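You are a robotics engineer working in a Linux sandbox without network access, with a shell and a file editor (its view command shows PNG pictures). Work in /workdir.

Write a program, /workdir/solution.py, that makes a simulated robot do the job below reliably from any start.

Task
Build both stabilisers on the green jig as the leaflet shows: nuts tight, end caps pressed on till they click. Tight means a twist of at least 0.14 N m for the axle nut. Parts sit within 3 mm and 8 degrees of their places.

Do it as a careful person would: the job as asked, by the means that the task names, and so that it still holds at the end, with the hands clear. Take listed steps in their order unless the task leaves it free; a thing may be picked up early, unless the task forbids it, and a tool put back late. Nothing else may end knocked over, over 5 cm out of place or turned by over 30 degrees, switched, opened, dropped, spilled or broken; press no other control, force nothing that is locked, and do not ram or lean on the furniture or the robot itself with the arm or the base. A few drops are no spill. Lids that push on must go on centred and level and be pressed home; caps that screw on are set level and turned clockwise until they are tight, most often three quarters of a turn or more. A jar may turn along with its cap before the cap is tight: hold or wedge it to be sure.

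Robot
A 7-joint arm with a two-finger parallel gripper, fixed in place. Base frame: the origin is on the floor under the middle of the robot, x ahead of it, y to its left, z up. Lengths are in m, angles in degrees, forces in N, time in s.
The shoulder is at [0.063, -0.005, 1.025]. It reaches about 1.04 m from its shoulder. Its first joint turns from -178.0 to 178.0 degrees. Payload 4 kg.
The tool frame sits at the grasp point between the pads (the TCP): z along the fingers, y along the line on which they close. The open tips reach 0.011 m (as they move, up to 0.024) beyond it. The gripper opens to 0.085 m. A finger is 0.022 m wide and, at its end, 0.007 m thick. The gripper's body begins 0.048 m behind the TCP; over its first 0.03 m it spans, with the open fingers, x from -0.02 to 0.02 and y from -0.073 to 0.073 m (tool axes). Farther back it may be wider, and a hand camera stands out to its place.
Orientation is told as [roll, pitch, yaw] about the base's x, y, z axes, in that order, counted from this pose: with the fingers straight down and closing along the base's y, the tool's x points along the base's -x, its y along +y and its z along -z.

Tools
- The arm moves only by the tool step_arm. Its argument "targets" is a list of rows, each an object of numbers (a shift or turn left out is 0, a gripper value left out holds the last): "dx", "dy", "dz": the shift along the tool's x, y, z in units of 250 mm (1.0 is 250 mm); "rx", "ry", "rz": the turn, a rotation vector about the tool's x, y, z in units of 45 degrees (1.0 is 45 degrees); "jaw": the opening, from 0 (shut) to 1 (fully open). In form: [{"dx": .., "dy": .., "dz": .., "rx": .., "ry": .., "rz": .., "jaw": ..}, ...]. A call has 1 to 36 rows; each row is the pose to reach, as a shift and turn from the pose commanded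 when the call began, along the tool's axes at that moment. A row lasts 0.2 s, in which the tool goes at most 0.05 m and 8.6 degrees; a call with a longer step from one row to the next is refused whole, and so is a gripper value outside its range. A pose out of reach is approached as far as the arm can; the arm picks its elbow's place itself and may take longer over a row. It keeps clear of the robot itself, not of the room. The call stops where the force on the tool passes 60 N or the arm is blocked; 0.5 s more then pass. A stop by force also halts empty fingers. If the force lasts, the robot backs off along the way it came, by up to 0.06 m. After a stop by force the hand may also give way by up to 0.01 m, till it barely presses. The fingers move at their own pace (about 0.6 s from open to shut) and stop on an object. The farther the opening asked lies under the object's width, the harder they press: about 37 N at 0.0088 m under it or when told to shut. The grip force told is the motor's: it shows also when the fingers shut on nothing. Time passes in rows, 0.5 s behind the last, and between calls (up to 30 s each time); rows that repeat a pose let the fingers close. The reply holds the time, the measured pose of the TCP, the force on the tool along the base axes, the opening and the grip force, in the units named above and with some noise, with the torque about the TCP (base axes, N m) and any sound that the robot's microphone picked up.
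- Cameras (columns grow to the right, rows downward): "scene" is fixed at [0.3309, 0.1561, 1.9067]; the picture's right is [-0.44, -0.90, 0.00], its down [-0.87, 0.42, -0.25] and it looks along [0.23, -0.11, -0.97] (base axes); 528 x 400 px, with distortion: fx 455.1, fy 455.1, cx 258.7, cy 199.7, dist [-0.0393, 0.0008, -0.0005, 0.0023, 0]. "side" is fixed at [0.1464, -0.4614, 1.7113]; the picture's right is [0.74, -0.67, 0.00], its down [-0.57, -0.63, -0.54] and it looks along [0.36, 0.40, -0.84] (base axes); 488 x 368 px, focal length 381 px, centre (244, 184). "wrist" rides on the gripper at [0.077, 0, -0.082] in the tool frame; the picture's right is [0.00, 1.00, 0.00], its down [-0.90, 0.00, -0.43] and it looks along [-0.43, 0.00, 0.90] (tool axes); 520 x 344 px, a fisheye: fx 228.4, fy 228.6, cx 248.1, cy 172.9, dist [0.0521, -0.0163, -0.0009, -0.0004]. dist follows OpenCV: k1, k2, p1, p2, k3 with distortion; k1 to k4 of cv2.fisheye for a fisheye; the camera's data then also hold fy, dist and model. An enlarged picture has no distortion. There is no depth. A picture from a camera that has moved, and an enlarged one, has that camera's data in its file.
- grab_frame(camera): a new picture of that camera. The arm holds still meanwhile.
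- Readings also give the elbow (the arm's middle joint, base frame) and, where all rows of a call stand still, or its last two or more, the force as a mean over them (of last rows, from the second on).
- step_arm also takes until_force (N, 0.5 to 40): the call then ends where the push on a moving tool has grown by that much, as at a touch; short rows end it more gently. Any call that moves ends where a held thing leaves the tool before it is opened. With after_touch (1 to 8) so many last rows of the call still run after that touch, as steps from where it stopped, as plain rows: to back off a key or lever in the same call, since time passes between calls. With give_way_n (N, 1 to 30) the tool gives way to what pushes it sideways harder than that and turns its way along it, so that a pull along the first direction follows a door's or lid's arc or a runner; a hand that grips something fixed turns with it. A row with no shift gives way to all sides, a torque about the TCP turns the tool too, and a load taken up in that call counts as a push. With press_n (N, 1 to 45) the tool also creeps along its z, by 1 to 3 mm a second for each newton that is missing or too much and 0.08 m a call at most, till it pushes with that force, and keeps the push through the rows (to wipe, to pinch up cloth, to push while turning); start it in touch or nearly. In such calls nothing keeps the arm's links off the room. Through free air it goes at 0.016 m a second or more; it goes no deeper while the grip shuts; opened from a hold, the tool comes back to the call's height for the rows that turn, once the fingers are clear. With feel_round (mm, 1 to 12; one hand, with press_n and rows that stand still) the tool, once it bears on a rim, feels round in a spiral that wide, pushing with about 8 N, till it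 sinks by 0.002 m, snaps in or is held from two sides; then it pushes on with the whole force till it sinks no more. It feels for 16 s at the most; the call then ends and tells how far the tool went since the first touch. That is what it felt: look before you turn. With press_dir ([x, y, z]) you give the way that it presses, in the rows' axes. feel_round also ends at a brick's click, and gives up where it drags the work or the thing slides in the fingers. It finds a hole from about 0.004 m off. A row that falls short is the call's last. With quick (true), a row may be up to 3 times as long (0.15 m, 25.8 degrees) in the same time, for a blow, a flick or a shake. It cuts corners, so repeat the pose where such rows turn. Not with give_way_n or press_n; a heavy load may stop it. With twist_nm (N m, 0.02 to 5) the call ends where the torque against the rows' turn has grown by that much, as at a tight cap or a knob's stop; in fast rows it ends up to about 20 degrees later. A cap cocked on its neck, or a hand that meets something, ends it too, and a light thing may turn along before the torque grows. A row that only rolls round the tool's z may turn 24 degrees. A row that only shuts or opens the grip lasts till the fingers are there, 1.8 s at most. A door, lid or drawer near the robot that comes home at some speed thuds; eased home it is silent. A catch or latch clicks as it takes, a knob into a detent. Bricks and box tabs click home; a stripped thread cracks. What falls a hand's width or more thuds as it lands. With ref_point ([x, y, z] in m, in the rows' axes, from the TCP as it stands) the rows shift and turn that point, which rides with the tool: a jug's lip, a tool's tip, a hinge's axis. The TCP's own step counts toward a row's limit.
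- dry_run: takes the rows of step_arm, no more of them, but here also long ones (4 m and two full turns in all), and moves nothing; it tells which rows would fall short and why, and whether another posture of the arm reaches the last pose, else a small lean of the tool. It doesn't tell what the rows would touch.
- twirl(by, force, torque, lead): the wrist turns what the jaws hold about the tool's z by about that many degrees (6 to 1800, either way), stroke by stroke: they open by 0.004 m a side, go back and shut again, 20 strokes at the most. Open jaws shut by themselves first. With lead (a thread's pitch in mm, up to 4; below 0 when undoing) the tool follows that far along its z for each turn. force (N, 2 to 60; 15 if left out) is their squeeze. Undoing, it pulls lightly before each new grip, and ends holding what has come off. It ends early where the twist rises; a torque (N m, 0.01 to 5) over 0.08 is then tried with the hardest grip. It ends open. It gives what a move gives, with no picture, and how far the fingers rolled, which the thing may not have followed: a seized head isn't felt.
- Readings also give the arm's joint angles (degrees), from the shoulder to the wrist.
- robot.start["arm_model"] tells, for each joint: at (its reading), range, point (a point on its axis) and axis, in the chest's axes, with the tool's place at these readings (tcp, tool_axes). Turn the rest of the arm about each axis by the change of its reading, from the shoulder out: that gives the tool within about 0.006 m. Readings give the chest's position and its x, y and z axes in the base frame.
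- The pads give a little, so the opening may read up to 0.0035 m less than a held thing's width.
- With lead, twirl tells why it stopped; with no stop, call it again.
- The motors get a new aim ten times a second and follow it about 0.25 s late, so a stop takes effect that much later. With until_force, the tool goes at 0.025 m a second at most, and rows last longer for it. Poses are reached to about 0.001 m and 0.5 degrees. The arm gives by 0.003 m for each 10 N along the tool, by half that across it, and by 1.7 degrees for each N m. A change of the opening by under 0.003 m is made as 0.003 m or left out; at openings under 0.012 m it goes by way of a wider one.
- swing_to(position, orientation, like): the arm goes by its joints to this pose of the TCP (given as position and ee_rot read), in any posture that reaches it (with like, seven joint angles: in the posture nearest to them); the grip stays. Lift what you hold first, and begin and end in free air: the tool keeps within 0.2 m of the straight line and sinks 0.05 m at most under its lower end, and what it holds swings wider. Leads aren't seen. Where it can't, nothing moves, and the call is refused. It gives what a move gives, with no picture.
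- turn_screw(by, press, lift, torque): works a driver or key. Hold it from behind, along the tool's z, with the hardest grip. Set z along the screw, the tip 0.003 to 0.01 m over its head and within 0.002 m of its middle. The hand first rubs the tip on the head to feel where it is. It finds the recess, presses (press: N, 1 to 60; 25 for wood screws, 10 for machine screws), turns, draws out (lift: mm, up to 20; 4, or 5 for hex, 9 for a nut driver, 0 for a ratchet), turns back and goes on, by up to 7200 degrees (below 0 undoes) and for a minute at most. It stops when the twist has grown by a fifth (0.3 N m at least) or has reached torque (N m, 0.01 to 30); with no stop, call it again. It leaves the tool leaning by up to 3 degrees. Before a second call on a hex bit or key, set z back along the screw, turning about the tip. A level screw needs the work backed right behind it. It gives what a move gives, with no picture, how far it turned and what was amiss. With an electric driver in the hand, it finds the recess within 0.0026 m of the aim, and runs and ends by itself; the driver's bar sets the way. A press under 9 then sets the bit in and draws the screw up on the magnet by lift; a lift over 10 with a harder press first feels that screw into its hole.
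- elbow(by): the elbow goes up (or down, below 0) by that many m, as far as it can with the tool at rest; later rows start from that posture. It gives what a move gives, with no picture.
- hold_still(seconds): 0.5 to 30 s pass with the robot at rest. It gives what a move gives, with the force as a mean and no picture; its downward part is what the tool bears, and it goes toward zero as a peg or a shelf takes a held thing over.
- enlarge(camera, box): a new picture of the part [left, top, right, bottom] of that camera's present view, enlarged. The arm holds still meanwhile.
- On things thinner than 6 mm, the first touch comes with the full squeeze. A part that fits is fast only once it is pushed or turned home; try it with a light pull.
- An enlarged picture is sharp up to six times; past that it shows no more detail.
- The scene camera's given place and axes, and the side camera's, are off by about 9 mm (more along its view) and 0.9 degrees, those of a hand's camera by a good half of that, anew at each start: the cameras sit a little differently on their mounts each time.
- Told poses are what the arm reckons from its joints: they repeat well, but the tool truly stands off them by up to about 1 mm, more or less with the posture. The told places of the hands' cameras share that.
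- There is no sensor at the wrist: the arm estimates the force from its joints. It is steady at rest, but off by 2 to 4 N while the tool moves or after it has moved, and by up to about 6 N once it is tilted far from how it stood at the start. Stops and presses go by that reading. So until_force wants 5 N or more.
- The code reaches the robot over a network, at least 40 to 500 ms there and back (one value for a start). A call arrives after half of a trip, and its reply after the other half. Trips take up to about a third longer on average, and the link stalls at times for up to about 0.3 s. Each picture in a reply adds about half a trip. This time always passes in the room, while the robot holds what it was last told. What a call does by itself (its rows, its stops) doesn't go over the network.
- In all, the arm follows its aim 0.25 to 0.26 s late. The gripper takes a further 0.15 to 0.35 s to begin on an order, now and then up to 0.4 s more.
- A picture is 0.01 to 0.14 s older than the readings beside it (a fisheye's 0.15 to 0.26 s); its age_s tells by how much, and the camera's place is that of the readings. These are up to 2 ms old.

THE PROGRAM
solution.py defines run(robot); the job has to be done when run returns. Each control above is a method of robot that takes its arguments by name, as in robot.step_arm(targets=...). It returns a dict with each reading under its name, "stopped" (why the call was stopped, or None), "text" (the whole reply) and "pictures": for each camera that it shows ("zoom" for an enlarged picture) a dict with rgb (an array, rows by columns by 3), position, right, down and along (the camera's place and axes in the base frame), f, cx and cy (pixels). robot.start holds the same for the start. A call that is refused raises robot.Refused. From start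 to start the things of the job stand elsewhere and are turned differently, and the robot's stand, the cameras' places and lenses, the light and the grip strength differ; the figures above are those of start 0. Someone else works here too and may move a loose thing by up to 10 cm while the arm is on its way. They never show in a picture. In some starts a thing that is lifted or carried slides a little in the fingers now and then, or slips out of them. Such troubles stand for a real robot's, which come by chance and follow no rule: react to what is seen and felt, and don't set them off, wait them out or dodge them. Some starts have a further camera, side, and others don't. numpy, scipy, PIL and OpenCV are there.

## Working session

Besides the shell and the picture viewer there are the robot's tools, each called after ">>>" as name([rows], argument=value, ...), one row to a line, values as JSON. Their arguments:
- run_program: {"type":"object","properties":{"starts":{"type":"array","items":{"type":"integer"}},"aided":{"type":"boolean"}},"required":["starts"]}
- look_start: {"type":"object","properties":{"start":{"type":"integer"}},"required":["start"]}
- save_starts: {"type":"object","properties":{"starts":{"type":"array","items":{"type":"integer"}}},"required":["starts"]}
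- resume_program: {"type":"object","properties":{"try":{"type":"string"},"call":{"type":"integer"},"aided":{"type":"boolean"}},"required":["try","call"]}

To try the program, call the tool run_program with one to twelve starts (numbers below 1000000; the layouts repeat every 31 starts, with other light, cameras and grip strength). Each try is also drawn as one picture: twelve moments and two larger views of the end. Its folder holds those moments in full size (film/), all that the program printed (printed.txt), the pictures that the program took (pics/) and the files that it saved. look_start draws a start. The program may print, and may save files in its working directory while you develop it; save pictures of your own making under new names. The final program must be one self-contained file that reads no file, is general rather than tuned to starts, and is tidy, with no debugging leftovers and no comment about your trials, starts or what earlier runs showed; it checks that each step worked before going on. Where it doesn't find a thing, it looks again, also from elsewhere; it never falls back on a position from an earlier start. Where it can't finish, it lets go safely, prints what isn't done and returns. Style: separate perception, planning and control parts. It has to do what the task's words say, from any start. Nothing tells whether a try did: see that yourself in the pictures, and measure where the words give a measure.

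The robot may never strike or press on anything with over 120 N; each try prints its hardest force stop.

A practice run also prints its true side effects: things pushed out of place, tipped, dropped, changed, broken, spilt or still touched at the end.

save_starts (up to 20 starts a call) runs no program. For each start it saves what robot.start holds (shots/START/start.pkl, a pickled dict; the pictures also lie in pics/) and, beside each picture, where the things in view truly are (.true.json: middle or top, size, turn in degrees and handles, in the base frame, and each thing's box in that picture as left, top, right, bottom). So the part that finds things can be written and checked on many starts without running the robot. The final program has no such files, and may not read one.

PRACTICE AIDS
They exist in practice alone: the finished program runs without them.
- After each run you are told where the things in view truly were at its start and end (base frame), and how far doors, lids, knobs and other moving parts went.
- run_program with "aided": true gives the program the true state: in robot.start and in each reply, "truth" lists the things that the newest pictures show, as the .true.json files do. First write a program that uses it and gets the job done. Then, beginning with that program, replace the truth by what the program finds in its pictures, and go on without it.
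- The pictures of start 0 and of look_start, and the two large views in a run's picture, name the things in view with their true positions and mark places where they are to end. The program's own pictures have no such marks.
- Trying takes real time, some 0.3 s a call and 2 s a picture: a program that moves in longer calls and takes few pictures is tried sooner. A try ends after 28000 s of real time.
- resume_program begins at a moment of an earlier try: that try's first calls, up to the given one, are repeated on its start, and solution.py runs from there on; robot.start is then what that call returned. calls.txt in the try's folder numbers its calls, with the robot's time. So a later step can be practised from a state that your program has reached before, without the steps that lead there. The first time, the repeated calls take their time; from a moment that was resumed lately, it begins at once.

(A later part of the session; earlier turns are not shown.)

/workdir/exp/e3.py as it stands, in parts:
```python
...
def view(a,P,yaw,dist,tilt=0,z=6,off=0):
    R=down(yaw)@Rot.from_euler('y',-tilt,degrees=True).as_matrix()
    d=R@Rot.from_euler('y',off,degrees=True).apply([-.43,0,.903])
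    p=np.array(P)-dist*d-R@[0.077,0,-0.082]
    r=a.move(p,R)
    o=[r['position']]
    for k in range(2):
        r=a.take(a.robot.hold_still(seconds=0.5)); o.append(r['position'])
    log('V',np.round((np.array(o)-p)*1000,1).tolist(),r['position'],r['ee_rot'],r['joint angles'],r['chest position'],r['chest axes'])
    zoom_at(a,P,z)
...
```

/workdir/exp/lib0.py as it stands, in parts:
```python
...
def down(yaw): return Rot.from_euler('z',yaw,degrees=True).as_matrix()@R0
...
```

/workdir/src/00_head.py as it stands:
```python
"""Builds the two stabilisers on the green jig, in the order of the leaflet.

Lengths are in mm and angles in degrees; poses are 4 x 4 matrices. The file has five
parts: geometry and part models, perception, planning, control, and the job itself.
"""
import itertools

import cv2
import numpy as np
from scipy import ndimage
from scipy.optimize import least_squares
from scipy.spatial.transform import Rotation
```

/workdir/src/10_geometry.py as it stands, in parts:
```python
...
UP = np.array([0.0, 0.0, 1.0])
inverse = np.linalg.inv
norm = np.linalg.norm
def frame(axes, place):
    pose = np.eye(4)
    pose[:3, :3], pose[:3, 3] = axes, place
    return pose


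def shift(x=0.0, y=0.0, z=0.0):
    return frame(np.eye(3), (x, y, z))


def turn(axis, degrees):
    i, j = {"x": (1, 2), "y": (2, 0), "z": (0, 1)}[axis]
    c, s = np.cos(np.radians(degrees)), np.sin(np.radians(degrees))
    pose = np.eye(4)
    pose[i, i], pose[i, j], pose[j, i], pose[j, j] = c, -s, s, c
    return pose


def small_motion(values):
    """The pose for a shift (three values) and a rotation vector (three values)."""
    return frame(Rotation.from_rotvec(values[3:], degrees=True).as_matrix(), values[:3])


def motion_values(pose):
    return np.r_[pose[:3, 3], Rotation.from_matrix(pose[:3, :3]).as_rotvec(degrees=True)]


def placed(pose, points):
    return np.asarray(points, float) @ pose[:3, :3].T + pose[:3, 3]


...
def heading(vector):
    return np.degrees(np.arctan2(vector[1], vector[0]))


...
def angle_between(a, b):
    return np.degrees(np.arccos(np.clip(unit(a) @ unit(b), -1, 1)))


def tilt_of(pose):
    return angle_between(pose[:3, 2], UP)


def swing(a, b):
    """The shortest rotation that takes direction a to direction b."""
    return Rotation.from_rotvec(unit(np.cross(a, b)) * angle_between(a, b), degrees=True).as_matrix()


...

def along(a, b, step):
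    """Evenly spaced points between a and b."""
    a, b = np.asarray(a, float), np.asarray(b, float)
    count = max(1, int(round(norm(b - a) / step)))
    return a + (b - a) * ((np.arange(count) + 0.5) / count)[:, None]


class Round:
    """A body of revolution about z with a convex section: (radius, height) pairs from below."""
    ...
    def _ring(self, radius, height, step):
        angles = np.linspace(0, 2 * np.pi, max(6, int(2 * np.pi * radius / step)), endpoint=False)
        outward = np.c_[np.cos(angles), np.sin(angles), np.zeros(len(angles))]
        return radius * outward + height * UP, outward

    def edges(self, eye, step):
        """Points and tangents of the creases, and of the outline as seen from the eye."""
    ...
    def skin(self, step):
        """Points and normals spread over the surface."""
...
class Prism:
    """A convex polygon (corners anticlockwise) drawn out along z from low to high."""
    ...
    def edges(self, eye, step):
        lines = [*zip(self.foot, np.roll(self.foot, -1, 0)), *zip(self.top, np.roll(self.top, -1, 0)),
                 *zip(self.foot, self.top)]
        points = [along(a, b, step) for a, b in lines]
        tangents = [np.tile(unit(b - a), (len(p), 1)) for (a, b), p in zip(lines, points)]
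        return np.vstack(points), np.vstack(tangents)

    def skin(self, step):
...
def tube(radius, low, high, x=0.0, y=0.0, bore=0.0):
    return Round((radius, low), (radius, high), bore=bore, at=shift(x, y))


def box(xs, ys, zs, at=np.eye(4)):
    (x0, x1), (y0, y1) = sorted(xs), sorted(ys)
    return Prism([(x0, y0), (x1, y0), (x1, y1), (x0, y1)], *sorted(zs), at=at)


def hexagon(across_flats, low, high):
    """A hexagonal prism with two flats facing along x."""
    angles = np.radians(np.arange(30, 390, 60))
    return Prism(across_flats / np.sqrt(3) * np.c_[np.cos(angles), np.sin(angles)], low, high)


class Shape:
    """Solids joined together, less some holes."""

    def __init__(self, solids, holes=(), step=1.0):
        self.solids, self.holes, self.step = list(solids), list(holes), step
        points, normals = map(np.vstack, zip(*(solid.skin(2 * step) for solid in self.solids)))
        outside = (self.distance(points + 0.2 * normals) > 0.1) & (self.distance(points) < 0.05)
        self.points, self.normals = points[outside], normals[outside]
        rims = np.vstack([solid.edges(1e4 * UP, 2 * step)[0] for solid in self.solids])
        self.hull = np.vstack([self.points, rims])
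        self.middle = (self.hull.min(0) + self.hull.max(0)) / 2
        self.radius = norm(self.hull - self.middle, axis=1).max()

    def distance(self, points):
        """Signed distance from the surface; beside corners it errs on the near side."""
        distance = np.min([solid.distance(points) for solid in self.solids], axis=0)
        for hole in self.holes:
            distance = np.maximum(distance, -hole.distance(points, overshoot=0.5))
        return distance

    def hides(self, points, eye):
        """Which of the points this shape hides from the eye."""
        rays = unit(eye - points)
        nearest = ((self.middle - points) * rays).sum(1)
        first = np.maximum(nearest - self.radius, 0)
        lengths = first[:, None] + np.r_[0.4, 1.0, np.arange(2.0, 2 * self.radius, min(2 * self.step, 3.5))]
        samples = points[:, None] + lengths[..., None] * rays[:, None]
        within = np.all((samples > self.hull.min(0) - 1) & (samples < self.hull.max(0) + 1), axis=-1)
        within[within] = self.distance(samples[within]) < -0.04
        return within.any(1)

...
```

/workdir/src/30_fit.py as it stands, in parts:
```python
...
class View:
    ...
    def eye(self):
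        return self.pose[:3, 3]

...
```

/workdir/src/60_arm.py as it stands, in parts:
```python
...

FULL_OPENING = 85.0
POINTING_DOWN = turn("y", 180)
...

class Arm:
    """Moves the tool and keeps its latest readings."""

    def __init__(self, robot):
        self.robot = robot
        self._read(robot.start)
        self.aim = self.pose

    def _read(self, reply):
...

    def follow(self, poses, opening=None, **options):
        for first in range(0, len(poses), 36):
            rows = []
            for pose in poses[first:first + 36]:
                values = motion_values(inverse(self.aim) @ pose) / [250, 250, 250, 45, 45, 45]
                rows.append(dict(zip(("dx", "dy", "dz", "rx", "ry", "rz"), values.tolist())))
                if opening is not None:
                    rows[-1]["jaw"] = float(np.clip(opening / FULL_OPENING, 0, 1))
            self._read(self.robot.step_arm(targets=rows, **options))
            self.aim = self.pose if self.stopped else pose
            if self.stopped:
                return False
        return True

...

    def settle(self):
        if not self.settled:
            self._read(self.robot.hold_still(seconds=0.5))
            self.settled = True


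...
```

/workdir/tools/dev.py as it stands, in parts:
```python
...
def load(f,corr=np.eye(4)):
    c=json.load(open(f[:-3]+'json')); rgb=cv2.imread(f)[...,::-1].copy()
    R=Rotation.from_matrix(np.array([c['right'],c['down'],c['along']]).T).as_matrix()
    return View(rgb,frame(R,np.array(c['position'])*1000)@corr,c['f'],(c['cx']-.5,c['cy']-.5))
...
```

View /workdir/tmp/a.png

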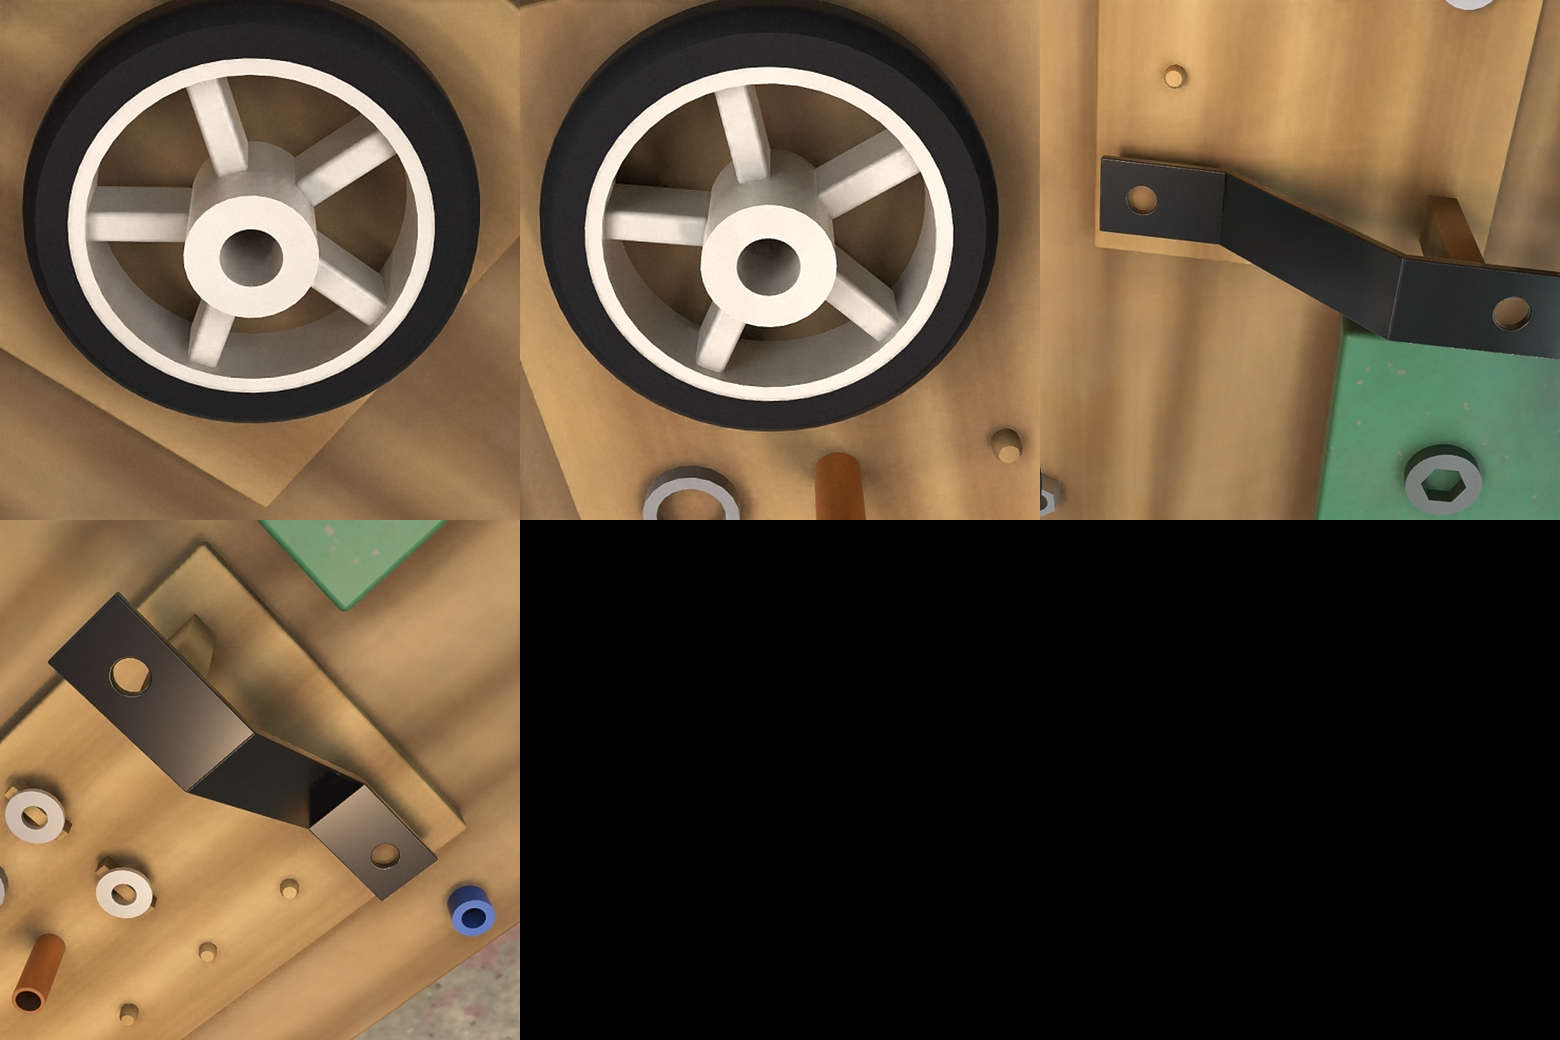

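```bash
cd /workdir && python - <<'E'
s=open('src/10_geometry.py').read()
a=s.index('    def __init__(self, solids, holes=(), step=1.0):'); b=s.index('    def distance(self, points):\n        """Signed')
s=s[:a]+'''    def __init__(self, solids, holes=(), step=1.0, spacing=1.8):
        self.solids, self.holes, self.step = list(solids), list(holes), step
        points, normals = map(np.vstack, zip(*(solid.skin(spacing) for solid in self.solids)))
        outside = (self.distance(points + 0.2 * normals) > 0.1) & (self.distance(points) < 0.05)
        self.points, self.normals = points[outside], normals[outside]
        rims = np.vstack([solid.edges(1e4 * UP, spacing)[0] for solid in self.solids])
        self.hull = np.vstack([self.points, rims])
        self.low, self.high = self.hull.min(0), self.hull.max(0)
        self.middle = (self.low + self.high) / 2
        self.radius = norm(self.hull - self.middle, axis=1).max()

'''+s[b:]
s=s.replace("(samples > self.hull.min(0) - 1) & (samples < self.hull.max(0) + 1)","(samples > self.low - 1) & (samples < self.high + 1)")
s=s.replace('''def along(a, b, step):''','''def raised(pose, height):
    return shift(z=height) @ pose


def along(a, b, step):''')
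s=s.replace('''angles = np.linspace(0, 2 * np.pi, max(6, int(2 * np.pi * radius / step)), endpoint=False)''','''angles = np.linspace(0, 2 * np.pi, 4 * int(np.pi * radius / step / 2 + 1), endpoint=False)''')
open('src/10_geometry.py','w').write(s)
s=open('src/00_head.py').read()
s=s.replace('import itertools','import functools\nimport itertools\nfrom dataclasses import dataclass')
open('src/00_head.py','w').write(s)
E
cat > src/20_models.py <<'E'


# ======================================================================================
# Models of the parts, the jig, the kit boards and the hand
# ======================================================================================

SIDEWAYS = frame([[0, 0, 1], [1, 0, 0], [0, 1, 0]], (0, 0, 0))  # draws a (y, z) section out along x
POINTING_DOWN = turn("y", 180)
FULL_OPENING = 85.0

PLATE_HEIGHT = 22.0
SOCKET_HEIGHT = 7.5
SOCKETS = [(-72.0, -48.0), (72.0, -48.0)]
POST_OFFSET = 130.0
POST_HEIGHT = 121.0
PIN_TOP = 134.0
BOARD_HEIGHT = 12.0
BOLT_LENGTH = 88.6


@dataclass(eq=False)
class Kind:
    """A kind of part. Its frame has z along the bolt, from the face that goes down."""
    name: str
    shape: Shape
    colour: str
    width: float  # between the pads
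    grip: tuple  # the ends (y, z) of the line that the pads should cover
    leans: tuple  # the least and the greatest lean of the hand with which it can be fitted
    period: int = 0  # the turn about z after which it looks the same; 0 if it is round
    reversible: bool = False

    @property
    def height(self):
        return self.shape.high[2]


def _wheel():
    rim = tube(44.9, 0, 24.6, bore=40.8)
    tyre = Round((52.9, 0), (57.5, 6.3), (57.5, 18.3), (52.9, 24.6), bore=44.9)
    return Shape([tube(16, 0, 37, bore=7.5), rim, tyre], step=1.5)


def _bracket():
    start, foot, knee, end, rise, thickness, mitre = -16.1, 31.7, 93.3, 149.5, 60.3, 3.9, 1.6
    under = [(start, 0), (foot, 0), (knee, rise), (end, rise)]
    over = [(y - mitre * (y in (foot, knee)), z + thickness) for y, z in under]
    lengths = [Prism([under[i], under[i + 1], over[i + 1], over[i]], -15, 15, SIDEWAYS) for i in range(3)]
    return Shape(lengths, [tube(5.6, 0, thickness), tube(5.9, rise, rise + thickness, y=POST_OFFSET)], step=1.5)


def _bolt():
    shank = Round((4.9, 8), (4.9, BOLT_LENGTH - 1), (4, BOLT_LENGTH))
    return Shape([hexagon(17, 0, 7.2), tube(11.5, 7.2, 8.6), shank])


def _cap():
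    dome = [(9 * np.cos(angle), 12 + 6 * np.sin(angle)) for angle in np.radians(np.arange(0, 90, 14))]
    return Shape([Round((9, 0), *dome)], [tube(5, 0, 11)], step=0.7)


def _ring(radius, bore, height):
    return Shape([tube(radius, 0, height, bore=bore)], step=0.7)


BOLT = Kind("bolt", _bolt(), "steel", 9.8, ((0, 50), (0, 80)), (0, 0), period=60)
BUSH = Kind("bush", _ring(6.95, 5.3, 38), "brass", 13.9, ((0, 18), (0, 38)), (-35, 10), reversible=True)
WHEEL = Kind("wheel", _wheel(), "black", 32.0, ((0, 24), (0, 37)), (-40, 10))
WASHER = Kind("washer", _ring(12, 5.4, 2.5), "steel", 24.0, ((0, -3), (0, 5.5)), (-30, 10), reversible=True)
SPACER = Kind("spacer", _ring(9.5, 5.4, 12), "blue", 19.0, ((0, 2), (0, 12)), (-35, 10), reversible=True)
BRACKET = Kind("bracket", _bracket(), "black", 30.0, ((58, 28.5), (72, 42)), (-30, -10), period=360)
NUT = Kind("nut", Shape([hexagon(17.05, 0, 10)], [tube(5.25, 0, 10)], step=0.7), "steel", 17.0,
           ((0, 2), (0, 10)), (0, 0), period=60, reversible=True)
CAP = Kind("cap", _cap(), "red", 18.0, ((0, 3), (0, 12)), (0, 0))

# The leaflet's steps, each with the height of the part's seat above the jig's plate.
STEPS = [(BOLT, 0.0), (BUSH, 8.6), (WHEEL, 8.6), (WASHER, 46.6), (SPACER, 49.1),
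         (BRACKET, 61.1), (WASHER, 65.1), (NUT, 67.6), (CAP, 78.0)]

# The jig's frame lies in the middle of the plate's top, with y from the sockets to the posts.
SOCKET = Shape([tube(17, 0, SOCKET_HEIGHT)], [hexagon(17.75, 0, SOCKET_HEIGHT)])
JIG = Shape([box((-140, 140), (-100, 100), (-PLATE_HEIGHT, 0)),
             *(tube(17, 0, SOCKET_HEIGHT, x, y) for x, y in SOCKETS),
             *(tube(11, 0, POST_HEIGHT, x, y + POST_OFFSET) for x, y in SOCKETS),
             *(tube(4.5, POST_HEIGHT, PIN_TOP, x, y + POST_OFFSET) for x, y in SOCKETS)], step=5)
BOLT_TIP = Shape([Round((4.9, -8), (4.9, -1), (4, 0))], step=0.4)


@functools.cache
def board_shape(side):
    """A kit board with its rests and pegs. The left one (side -1) mirrors the right one."""
    def block(x, y, half_x, half_y, height):
        return box((side * x - half_x, side * x + half_x), (y - half_y, y + half_y), (0, height))

    return Shape([box((-165, 165), (-80, 80), (-BOARD_HEIGHT, 0)), tube(14.3, 0, 6, side * 10, 45, bore=10.5),
                  *(tube(3.5, 0, 6, side * x, -50) for x in (-90, -40, 12)),
                  block(-40, 0, 2.8, 15, 9), block(-40, 50, 2.8, 15, 9), block(-135, 58, 10, 6, 72)], step=2.5)


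def tip_reach(opening):
    """How far the finger tips stand beyond the TCP; they swing on 57 mm links."""
    return np.sqrt(57.15 ** 2 - (opening / 2 - 4.9) ** 2) - 32.8


@functools.cache
def finger_shape(narrow, wide):
    """The room, in the tool's frame, that the fingers sweep between two openings."""
    tip, inner, outer = tip_reach(narrow), narrow / 2, wide / 2
    return Shape([solid for side in (-1, 1) for solid in (
        box((-11, 11), (side * inner, side * (outer + 7)), (tip - 38, tip)),
        box((-13.5, 13.5), (side * (inner + 7), side * (outer + 14.5)), (tip - 48, tip - 6.5)))], step=2, spacing=3)


@functools.cache
def hand_shape(opening):
    """The hand behind the fingers: knuckles, body and camera."""
    knuckle, back = opening / 2 + 30, tip_reach(opening) - 48
    section = [(-75, -90), (75, -90), (75, -60), (knuckle, back), (-knuckle, back), (-75, -60)]
    gap = box((-30, 30), (-opening / 2 - 12, opening / 2 + 12), (-48, 0))
    return Shape([Prism(section, -20, 20, SIDEWAYS), tube(45, -320, -72), box((-62, 112), (-22, 22), (-175, -72))],
                 [gap], step=4, spacing=8)
E
cat > src/50_plan.py <<'E'


# ======================================================================================
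# Planning
# ======================================================================================

class Reach:
    """Which poses of the tool the arm takes with ease, elbow up."""
    UPPER_ARM, FOREARM, HAND = 420.0, 314.0, 310.0

    def __init__(self, start):
        joints = np.array(start["arm_model"]["point"])
        self.shoulder = 1000 * (np.array(start["chest position"]) + (*joints[0][:2], joints[1][2]))

    def bearing(self, point):
        return heading(point[:2] - self.shoulder[:2])

    def coordinates(self, pose):
        """The wrist's bearing, distance and height from the shoulder, then the tool's tilt
        (two values) and its roll, which is nought with the camera on the far side."""
        wrist = placed(pose, (0, 0, -self.HAND)) - self.shoulder
        axes = (turn("z", -heading(wrist)) @ pose)[:3, :3]
        tilt = swing(-UP, axes[:, 2])
        return np.r_[heading(wrist), norm(wrist[:2]), wrist[2],
                     Rotation.from_matrix(tilt).as_rotvec(degrees=True)[:2], heading(tilt.T @ axes[:, 0])]

    def pose_at(self, coordinates):
        bearing, distance, height, tilt_x, tilt_y, roll = coordinates
        return (shift(*self.shoulder) @ turn("z", bearing) @ small_motion([distance, 0, height, tilt_x, tilt_y, 0])
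                @ turn("z", roll + 180) @ POINTING_DOWN @ shift(z=self.HAND))

    def strain(self, pose):
        """Nought in the middle of the joints' ranges, a few near their ends, infinite beyond."""
        wrist = placed(pose, (0, 0, -self.HAND)) - self.shoulder
        span = norm(wrist)
        if not 295 < span < 718:
            return np.inf
        slope = np.arcsin(wrist[2] / span) - np.arccos(
            (self.FOREARM ** 2 + span ** 2 - self.UPPER_ARM ** 2) / (2 * self.FOREARM * span))
        x, y, z = (turn("y", np.degrees(slope)) @ turn("z", -heading(wrist)) @ pose)[:3, :3].T
        hinge = np.array([0, -z[2], z[1]])
        twist, bend, roll = heading(hinge[1:]), np.degrees(np.arccos(z[0])), heading((-hinge @ y, hinge @ x))
        shares = np.array([twist / 100, (bend - 62) / 50, roll / 140])
        return (shares ** 4).sum() * 3 + shares[2] ** 2 if np.abs(shares).max() < 1 else np.inf


class Terrain:
    """A height map of the bench and all that stands on it, in 1 mm cells round the jig."""
    CORNER, SIZE = np.array([-850, -550]), np.array([1700, 1000])

    def __init__(self, jig, points):
        self._to_cells = shift(*-self.CORNER, jig[2, 3]) @ inverse(jig)
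        heights = np.full(self.SIZE, jig[2, 3] - PLATE_HEIGHT, np.float32)
        np.maximum.at(heights, self._cells(points), points[:, 2].astype(np.float32))
        self._maps = {0: heights}

    def _cells(self, points):
        return tuple(np.clip(np.round(placed(self._to_cells, points)[:, :2]).astype(int), 0, self.SIZE - 1).T)

    def heights(self, points, margin):
        if margin not in self._maps:
            self._maps[margin] = cv2.dilate(self._maps[0], np.ones((2 * margin + 1,) * 2, np.uint8))
        return self._maps[margin][self._cells(points)]

    def gap(self, points, margin):
        """How far the points could sink before one comes within margin beside something."""
        return (points[:, 2] - self.heights(points, margin)).min()


@dataclass
class Grasp:
    tool: np.ndarray  # the tool's pose
    part: np.ndarray  # the part's pose in the tool's frame
    width: float
    opening: float
    direct: bool  # whether the part can be fitted from this grasp


def leaning(yaw, lean):
    """The tool pointing down with its camera towards yaw; a positive lean lowers the camera."""
    return turn("z", yaw + 180) @ POINTING_DOWN @ turn("y", -lean)


def cheapest(options, surcharge, limit=np.inf):
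    """Of (cost, option) pairs, the best once surcharge(option) = (cost, result) is added."""
    best = None
    for cost, option in sorted(options, key=lambda pair: pair[0]):
        if cost >= limit:
            break
        extra, result = surcharge(option)
        if cost + extra < limit:
            limit, best = cost + extra, result
    return limit, best


class Planner:
    """Chooses viewpoints, grasps, places and routes."""
    LIFT = 110.0  # the rise that has to be within reach above every grasp
    CLUTTER = 45.0  # routes stay this far above the bench, for things that are not modelled

    def __init__(self, reach, scene):
        self.reach, self.scene = reach, scene

    def viewpoint(self, mount, point, distance, roll=0.0, lean=-20.0):
        """A tool pose from which the camera sees the point, as near to roll and lean as can be."""
        options = []
        for extra_roll, extra_lean in itertools.product(range(-90, 91, 15), range(-45, 31, 5)):
            axes = leaning(self.reach.bearing(point) + roll + extra_roll, lean + extra_lean)
            pose = shift(*(point - placed(axes @ mount @ turn("x", 8), (0, 0, distance)))) @ axes
            options.append((abs(extra_roll) / 5 + abs(extra_lean) / 2, pose))
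        return cheapest(options, lambda pose: (self.reach.strain(pose), pose))[1]

    def route(self, start, goal, opening, load):
        """Poses on the way from start to goal, as low as the hand and its load can safely go."""
        a, b = self.reach.coordinates(start), self.reach.coordinates(goal)
        count = int(max(norm(goal[:3, 3] - start[:3, 3]) / 15, np.abs(b - a)[3:].max() / 5)) + 2
        poses = [self.reach.pose_at(coordinates) for coordinates in np.linspace(a, b, count)]
        if self.scene.jig is None:
            return poses
        terrain = self.scene.terrain()
        width = int(round(opening / 5) * 5)
        body = np.vstack([finger_shape(width, width).hull[::3], hand_shape(width).hull, load])
        heights = []
        for pose in poses:
            points = placed(pose, body)
            gap = min(terrain.gap(points, 18) - 12, points[:, 2].min() - self.scene.bench - self.CLUTTER)
            heights.append(pose[2, 3] - min(gap, 0))
        heights = np.minimum(np.maximum.accumulate(heights), np.maximum.accumulate(heights[::-1])[::-1])
        return [raised(pose, height - pose[2, 3]) for pose, height in zip(poses, heights)] + [goal]

    @staticmethod
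    def hand_gap(terrain, tool, width, opening, margin=1):
        """How far the hand could sink from this pose without touching anything."""
        width, opening = int(round(width)), int(round(opening))
        return min(terrain.gap(placed(tool, finger_shape(width, opening).hull), margin),
                   terrain.gap(placed(tool, hand_shape(opening).hull), margin + 5) - 4)

    def _crowding(self, terrain, tool, width, opening):
        """Infinite where the hand would touch something, else a charge for near things."""
        for margin, charge in ((1, np.inf), (3, 6.0), (8, 2.0)):
            if self.hand_gap(terrain, tool, width, opening, margin) < 0.6:
                return charge
        return 0.0

    @staticmethod
    def _pad_places(kind, lean):
        """Where the middle of the part's grip line may lie on the pads, from the middle of
        their ends, each with a charge for how poorly they would cover that line."""
        half = np.subtract(*kind.grip) / 2
        line = placed(inverse(leaning(90, lean)), along((0, *-half), (0, *half), 0.5))
        deepest = max(np.abs(line[:, 2]).max(), 5)
        places = []
        for across, bite in itertools.product((0, -3, 3, -6, 6, -8, 8), np.arange(deepest, -3, -1)):
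            cover = np.clip((bite - line[:, 2]) / 3, 0, 1) * np.clip(10 - np.abs(line[:, 0] + across), 0, 1)
            if cover.mean() > 0.15:
                places.append((20 * (1 - cover.mean()) + abs(across) / 2, (across, bite)))
        return places

    def _attitudes(self, kind, pose):
        """The ways to turn the hand to the part, each with its cost."""
        upright = tilt_of(pose) < 30
        if kind is BRACKET:
            yaws = [90]
        elif kind is NUT and upright:
            yaws = range(0, 360, 60)
        else:
            yaws = heading(pose[2, :2]) + np.arange(0, 360, 15)
        for yaw, lean in itertools.product(yaws, range(-180, 180, 5)):
            attitude = shift(0, *np.mean(kind.grip, axis=0)) @ leaning(yaw, lean)
            tool = pose @ attitude
            tilt, skew = angle_between(tool[:3, 2], -UP), abs(90 - angle_between(tool[:3, 1], UP))
            if tilt > 66 or skew > 14 or (kind in (WHEEL, BRACKET) and not -45 <= lean <= kind.leans[1]):
                continue
            direct = kind.leans[0] <= lean <= kind.leans[1] and (upright or kind is not NUT)
            detour = 0 if direct else 40 if -65 <= lean <= 30 else 80 + abs(lean) / 2
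            tool = tool @ shift(z=-15)
            strain = max(self.reach.strain(tool), self.reach.strain(raised(tool, self.LIFT)))
            yield detour + strain + tilt / 4 + abs(lean) / 4 + skew / 2, (pose, attitude, lean, direct)

    def grasp(self, part):
        """The best grasp of a loose part, or None."""
        kind, terrain = part.kind, self.scene.terrain(without=part)
        width = 2 * kind.shape.high[1] if kind is NUT and tilt_of(part.pose) >= 30 else kind.width

        def settle(option):
            pose, attitude, lean, direct = option

            def check(choice):
                (across, bite), spare = choice
                tool = pose @ attitude @ shift(-across, 0, bite - tip_reach(width))
                grasp = Grasp(tool, inverse(tool) @ pose, width, width + spare,
                              direct and not (across and kind.leans == (0, 0)))
                return self._crowding(terrain, tool, width, grasp.opening) + 40 * (direct != grasp.direct), grasp

            return cheapest([(cost + (16 - spare) / 2, (place, spare))
                             for cost, place in self._pad_places(kind, lean) for spare in (16, 8)], check)

        poses = [part.pose] + [part.pose @ shift(z=kind.height) @ turn("x", 180)] * kind.reversible
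        return cheapest([option for pose in poses for option in self._attitudes(kind, pose)], settle)[1]

    def delivery(self, kind, grasp, seat, yaws):
        """The tool's best pose with the part on its seat, turned there by one of the yaws."""
        terrain = self.scene.terrain()

        def check(tool):
            strain = max(self.reach.strain(tool), self.reach.strain(raised(tool, self.LIFT)))
            shortfall = -self.hand_gap(terrain, tool, grasp.width + 5, grasp.width + 12)
            return strain + max(shortfall, 0), tool

        return cheapest([(0, seat @ turn("z", yaw) @ inverse(grasp.part)) for yaw in yaws], check)[1]
E
cat > src/40_scene.py <<'E'


@dataclass(eq=False)
class Part:
    kind: Kind
    pose: np.ndarray
    score: float = 1.0

    @property
    def middle(self):
        return placed(self.pose, self.kind.shape.middle)


class Scene:
    """What is known of the bench and the things on it."""

    def __init__(self):
        self.jig = None
        self.sockets = []
        self.boards = []  # (shape, pose)
        self.loose = []
        self.fitted = []

    @property
    def bench(self):
        return self.jig[2, 3] - PLATE_HEIGHT

    def bodies(self, without=None):
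        parts = [(part.kind.shape, part.pose) for part in self.loose + self.fitted if part is not without]
        return [(JIG, self.jig)] + self.boards + parts

    def terrain(self, without=None):
        return Terrain(self.jig, np.vstack([placed(pose, shape.hull) for shape, pose in self.bodies(without)]))
E
python - <<'E'
s=open('/workdir/src/60_arm.py').read()
a=s.index('FULL_OPENING = 85.0'); b=s.index('class Arm:')
s=s[:a]+s[b:]
a=s.index('    def follow('); b=s.index('    def settle(')
s=s[:a]+'''    def _send(self, poses, opening=None, **options):
        """One row for each pose. Tells whether the arm went all the way."""
        for first in range(0, len(poses), 36):
            rows = []
            for pose in poses[first:first + 36]:
                values = motion_values(inverse(self.aim) @ pose) / [250, 250, 250, 45, 45, 45]
                rows.append(dict(zip(("dx", "dy", "dz", "rx", "ry", "rz"), values.tolist())))
                if opening is not None:
                    rows[-1]["jaw"] = float(np.clip(opening / FULL_OPENING, 0, 1))
            self._read(self.robot.step_arm(targets=rows, **options))
            self.aim = self.pose if self.stopped or "press_n" in options else pose
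            if self.stopped:
                return False
        return True

    def follow(self, path, step=40.0, turn_step=8.0, **options):
        """Go through the poses of the path in rows no longer than step and turn_step."""
        path = [self.aim, *path]
        legs = [motion_values(inverse(a) @ b) for a, b in zip(path, path[1:])]
        marks = np.cumsum([0] + [max(norm(leg[:3]) / step, norm(leg[3:]) / turn_step, 1e-6) for leg in legs])
        poses = []
        for mark in np.linspace(0, marks[-1], int(np.ceil(marks[-1])) + 1)[1:]:
            leg = min(np.searchsorted(marks, mark), len(legs)) - 1
            poses.append(path[leg] @ small_motion(legs[leg] * (mark - marks[leg]) / (marks[leg + 1] - marks[leg])))
        return self._send(poses, **options)

    def move(self, goal, **options):
        return self.follow([goal], **options)

    def rise(self, height, **options):
        return self.move(raised(self.aim, height), **options)

    def set_jaws(self, opening):
        self._send([self.aim], opening)

    def align(self, goal, points, tolerance=0.25):
        """Go to the goal, then correct until these points of the tool are true in plan."""
        self.move(goal, step=12)
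        for _ in range(6):
            self.settle()
            errors = placed(goal, points) - placed(self.pose, points)
            if norm(errors[:, :2], axis=1).max() < tolerance and abs(errors[:, 2].mean()) < 0.6:
                break
            mend = frame(goal[:3, :3] @ self.pose[:3, :3].T if len(points) > 1 else np.eye(3), (0, 0, 0))
            middle = placed(self.pose, points).mean(0)
            self.move(shift(*(middle + errors.mean(0))) @ mend @ shift(*-middle) @ self.aim)

'''+s[b:]
open('/workdir/src/60_arm.py','w').write(s)
E
cat > tmp/t.py <<'E'
import time; t=time.time()
exec(open('/workdir/tools/dev.py').read())
print(time.time()-t); board_shape(1); print(time.time()-t); print(len(finger_shape(10,26).hull),len(hand_shape(26).hull),len(JIG.hull),time.time()-t)
for s in range(20):
    st=pickle.load(open(f'shots/{s}/start.pkl','rb')); R=Reach(st)
    P=frame(Rotation.from_euler("xyz", st["ee_rot"], degrees=True).as_matrix(),1000*np.array(st["position"]))@POINTING_DOWN
    c=R.coordinates(P); print(R.shoulder,c,np.abs(R.pose_at(c)-P).max().round(6),R.strain(P),st['joint angles'])
E
python tmp/t.py; grep -h -i -m3 "stop" runs/003_start0/*.txt runs/005_start0/*.txt | cut -c1-600 | head
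```

```text
0.8546082973480225
0.9537374973297119
1628 2480 48980 0.9656834602355957
[  59.9   -0.1 1024.6] [ 41.53 399.12 311.7   -0.    -0.   138.47] 0.0 3.8547430276349584 [32.9, 14.3, -10.9, 94.0, 2.8, 72.0, 135.7]
[  60.    0. 1025.] [ 83.94 448.42 308.1   -0.08  -0.21  96.16] 0.0 1.1486128639211484 [83.8, 20.3, 0.1, 85.7, 0.0, 73.8, 96.4]
[  60.     0.1 1024.8] [ 43.03 378.81 331.2   -0.    -0.   136.97] 0.0 3.7188128947513954 [36.9, 10.6, -7.2, 94.8, 1.4, 74.7, 135.7]
[  59.9    0.  1024.9] [ 61.56 451.62 291.    -0.    -0.   118.44] 0.0 2.2565417319452523 [61.5, 21.5, 0.2, 87.3, 0.0, 71.3, 118.6]
[  59.9    0.  1024.7] [ 37.   494.03 326.6   -0.06  -0.08 142.9 ] 0.0 inf [30.4, 26.5, -10.6, 73.4, 4.8, 80.4, 139.2]
[  60.1    0.  1024.8] [104.33 471.51 294.6    0.02   0.1   75.67] 0.0 0.5569797022905285 [93.6, 25.0, -16.2, 82.5, 7.0, 73.7, 69.6]
[  60.2   -0.1 1024.8] [ 10.1  361.09 365.6   -0.    -0.   169.8 ] 0.0 inf [-46.8, 29.2, -88.7, 91.0, 29.2, 88.5, 137.4]
[  59.9   -0.1 1024.8] [ 19.33 436.72 282.4    0.09  -0.03 160.67] 0.0 inf [-12.0, 26.9, -47.0, 90.0, 20.4, 71.9, 141.7]
[  59.9   -0.1 1024.8] [ 42.51 418.61 360.89   0.27   0.29 137.19] 0.0 3.8073809352860946 [36.4, 15.1, -7.9, 83.5, 1.8, 81.8, 135.4]
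[  59.9    0.  1024.8] [ 17.29 363.28 278.6   -0.03  -0.1  162.71] 0.0 inf [-21.6, 16.8, -49.2, 103.4, 13.9, 65.9, 148.0]
[  60.     0.  1024.6] [  6.42 400.01 330.6   -0.    -0.   173.58] 0.0 inf [-37.1, 24.4, -63.7, 90.1, 22.2, 79.4, 151.3]
[  59.9    0.  1024.7] [ 32.38 491.87 313.5   -0.    -0.   147.62] 0.0 inf [22.3, 27.1, -16.3, 75.6, 7.5, 78.4, 141.6]
[  60.2    0.  1024.9] [ 81.63 447.4  285.7   -0.01   0.1   98.37] 0.0 1.2269807710349814 [78.2, 21.3, -4.6, 88.7, 1.8, 70.1, 96.9]
[  60.1    0.1 1024.9] [ 50.67 402.97 374.2   -0.    -0.   129.33] 0.0 3.1397985234513945 [45.8, 12.7, -6.0, 84.1, 1.3, 83.3, 128.1]
[  59.9    0.  1025. ] [ 60.25 426.82 322.2    0.05  -0.09 119.75] 0.0 2.353310481157524 [59.3, 17.0, -1.0, 87.8, 0.2, 75.1, 119.6]
[  60.    -0.1 1024.8] [ 70.35 436.04 273.6    0.03  -0.09 109.75] 0.0 1.7484722843902094 [69.0, 20.4, -1.6, 92.3, 0.6, 67.2, 109.3]
[  59.9   -0.1 1024.9] [ 61.67 428.17 332.5   -0.09  -0.05 118.33] 0.0 2.269391078775539 [61.4, 16.9, -0.2, 86.1, 0.1, 77.0, 118.4]
[  60.     0.  1024.7] [ 10.72 484.24 308.3   -0.1    0.02 169.38] 0.0 inf [-21.8, 36.9, -60.0, 77.0, 31.6, 83.6, 143.8]
[  60.     0.  1024.7] [ 69.55 439.38 366.9   -0.    -0.   110.65] 0.0 1.905497954706938 [71.3, 17.5, 2.7, 78.9, -0.8, 83.6, 111.6]
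[  60.    -0.2 1024.7] [ 19.04 403.3  346.2    0.13   0.06 161.06] 0.0 inf [-24.1, 24.0, -63.6, 87.3, 21.5, 82.1, 139.6]
chest axes: [[1.0, 0.0, 0.0], [0.0, 1.0, 0.0], [0.0, 0.0, 1.0]] ['stopped', 'text', 't', 'position', 'ee_rot', 'wrist_force', 'moment', 'grip_width', 'finger_force', 'joint angles', 'elbow', "joints allow a turn about the tool's z of", 'chest position', 'chest axes', 'pictures'] dict_keys([])
taken dict_keys(['stopped', 'text', 'taken', 'pictures'])
1.60 times; it has an f, cx and cy of its own dict_keys(['stopped', 'text', '1.60 times; it has an f, cx and cy of its own', 'pictures']) {'position': array([0.6245, 0.3153, 1.1299]), 'right': array([ 0.1797, -0.9837,  0.0046]), 'down': array([-0.8879, -0.1602,  0.4312]), 'along': array([-0.4234, -0.0815, -0.9023]), 'f': 366.0, 'cx': 255.1, 'cy': 358.1, 'age_s': 0.166}
```

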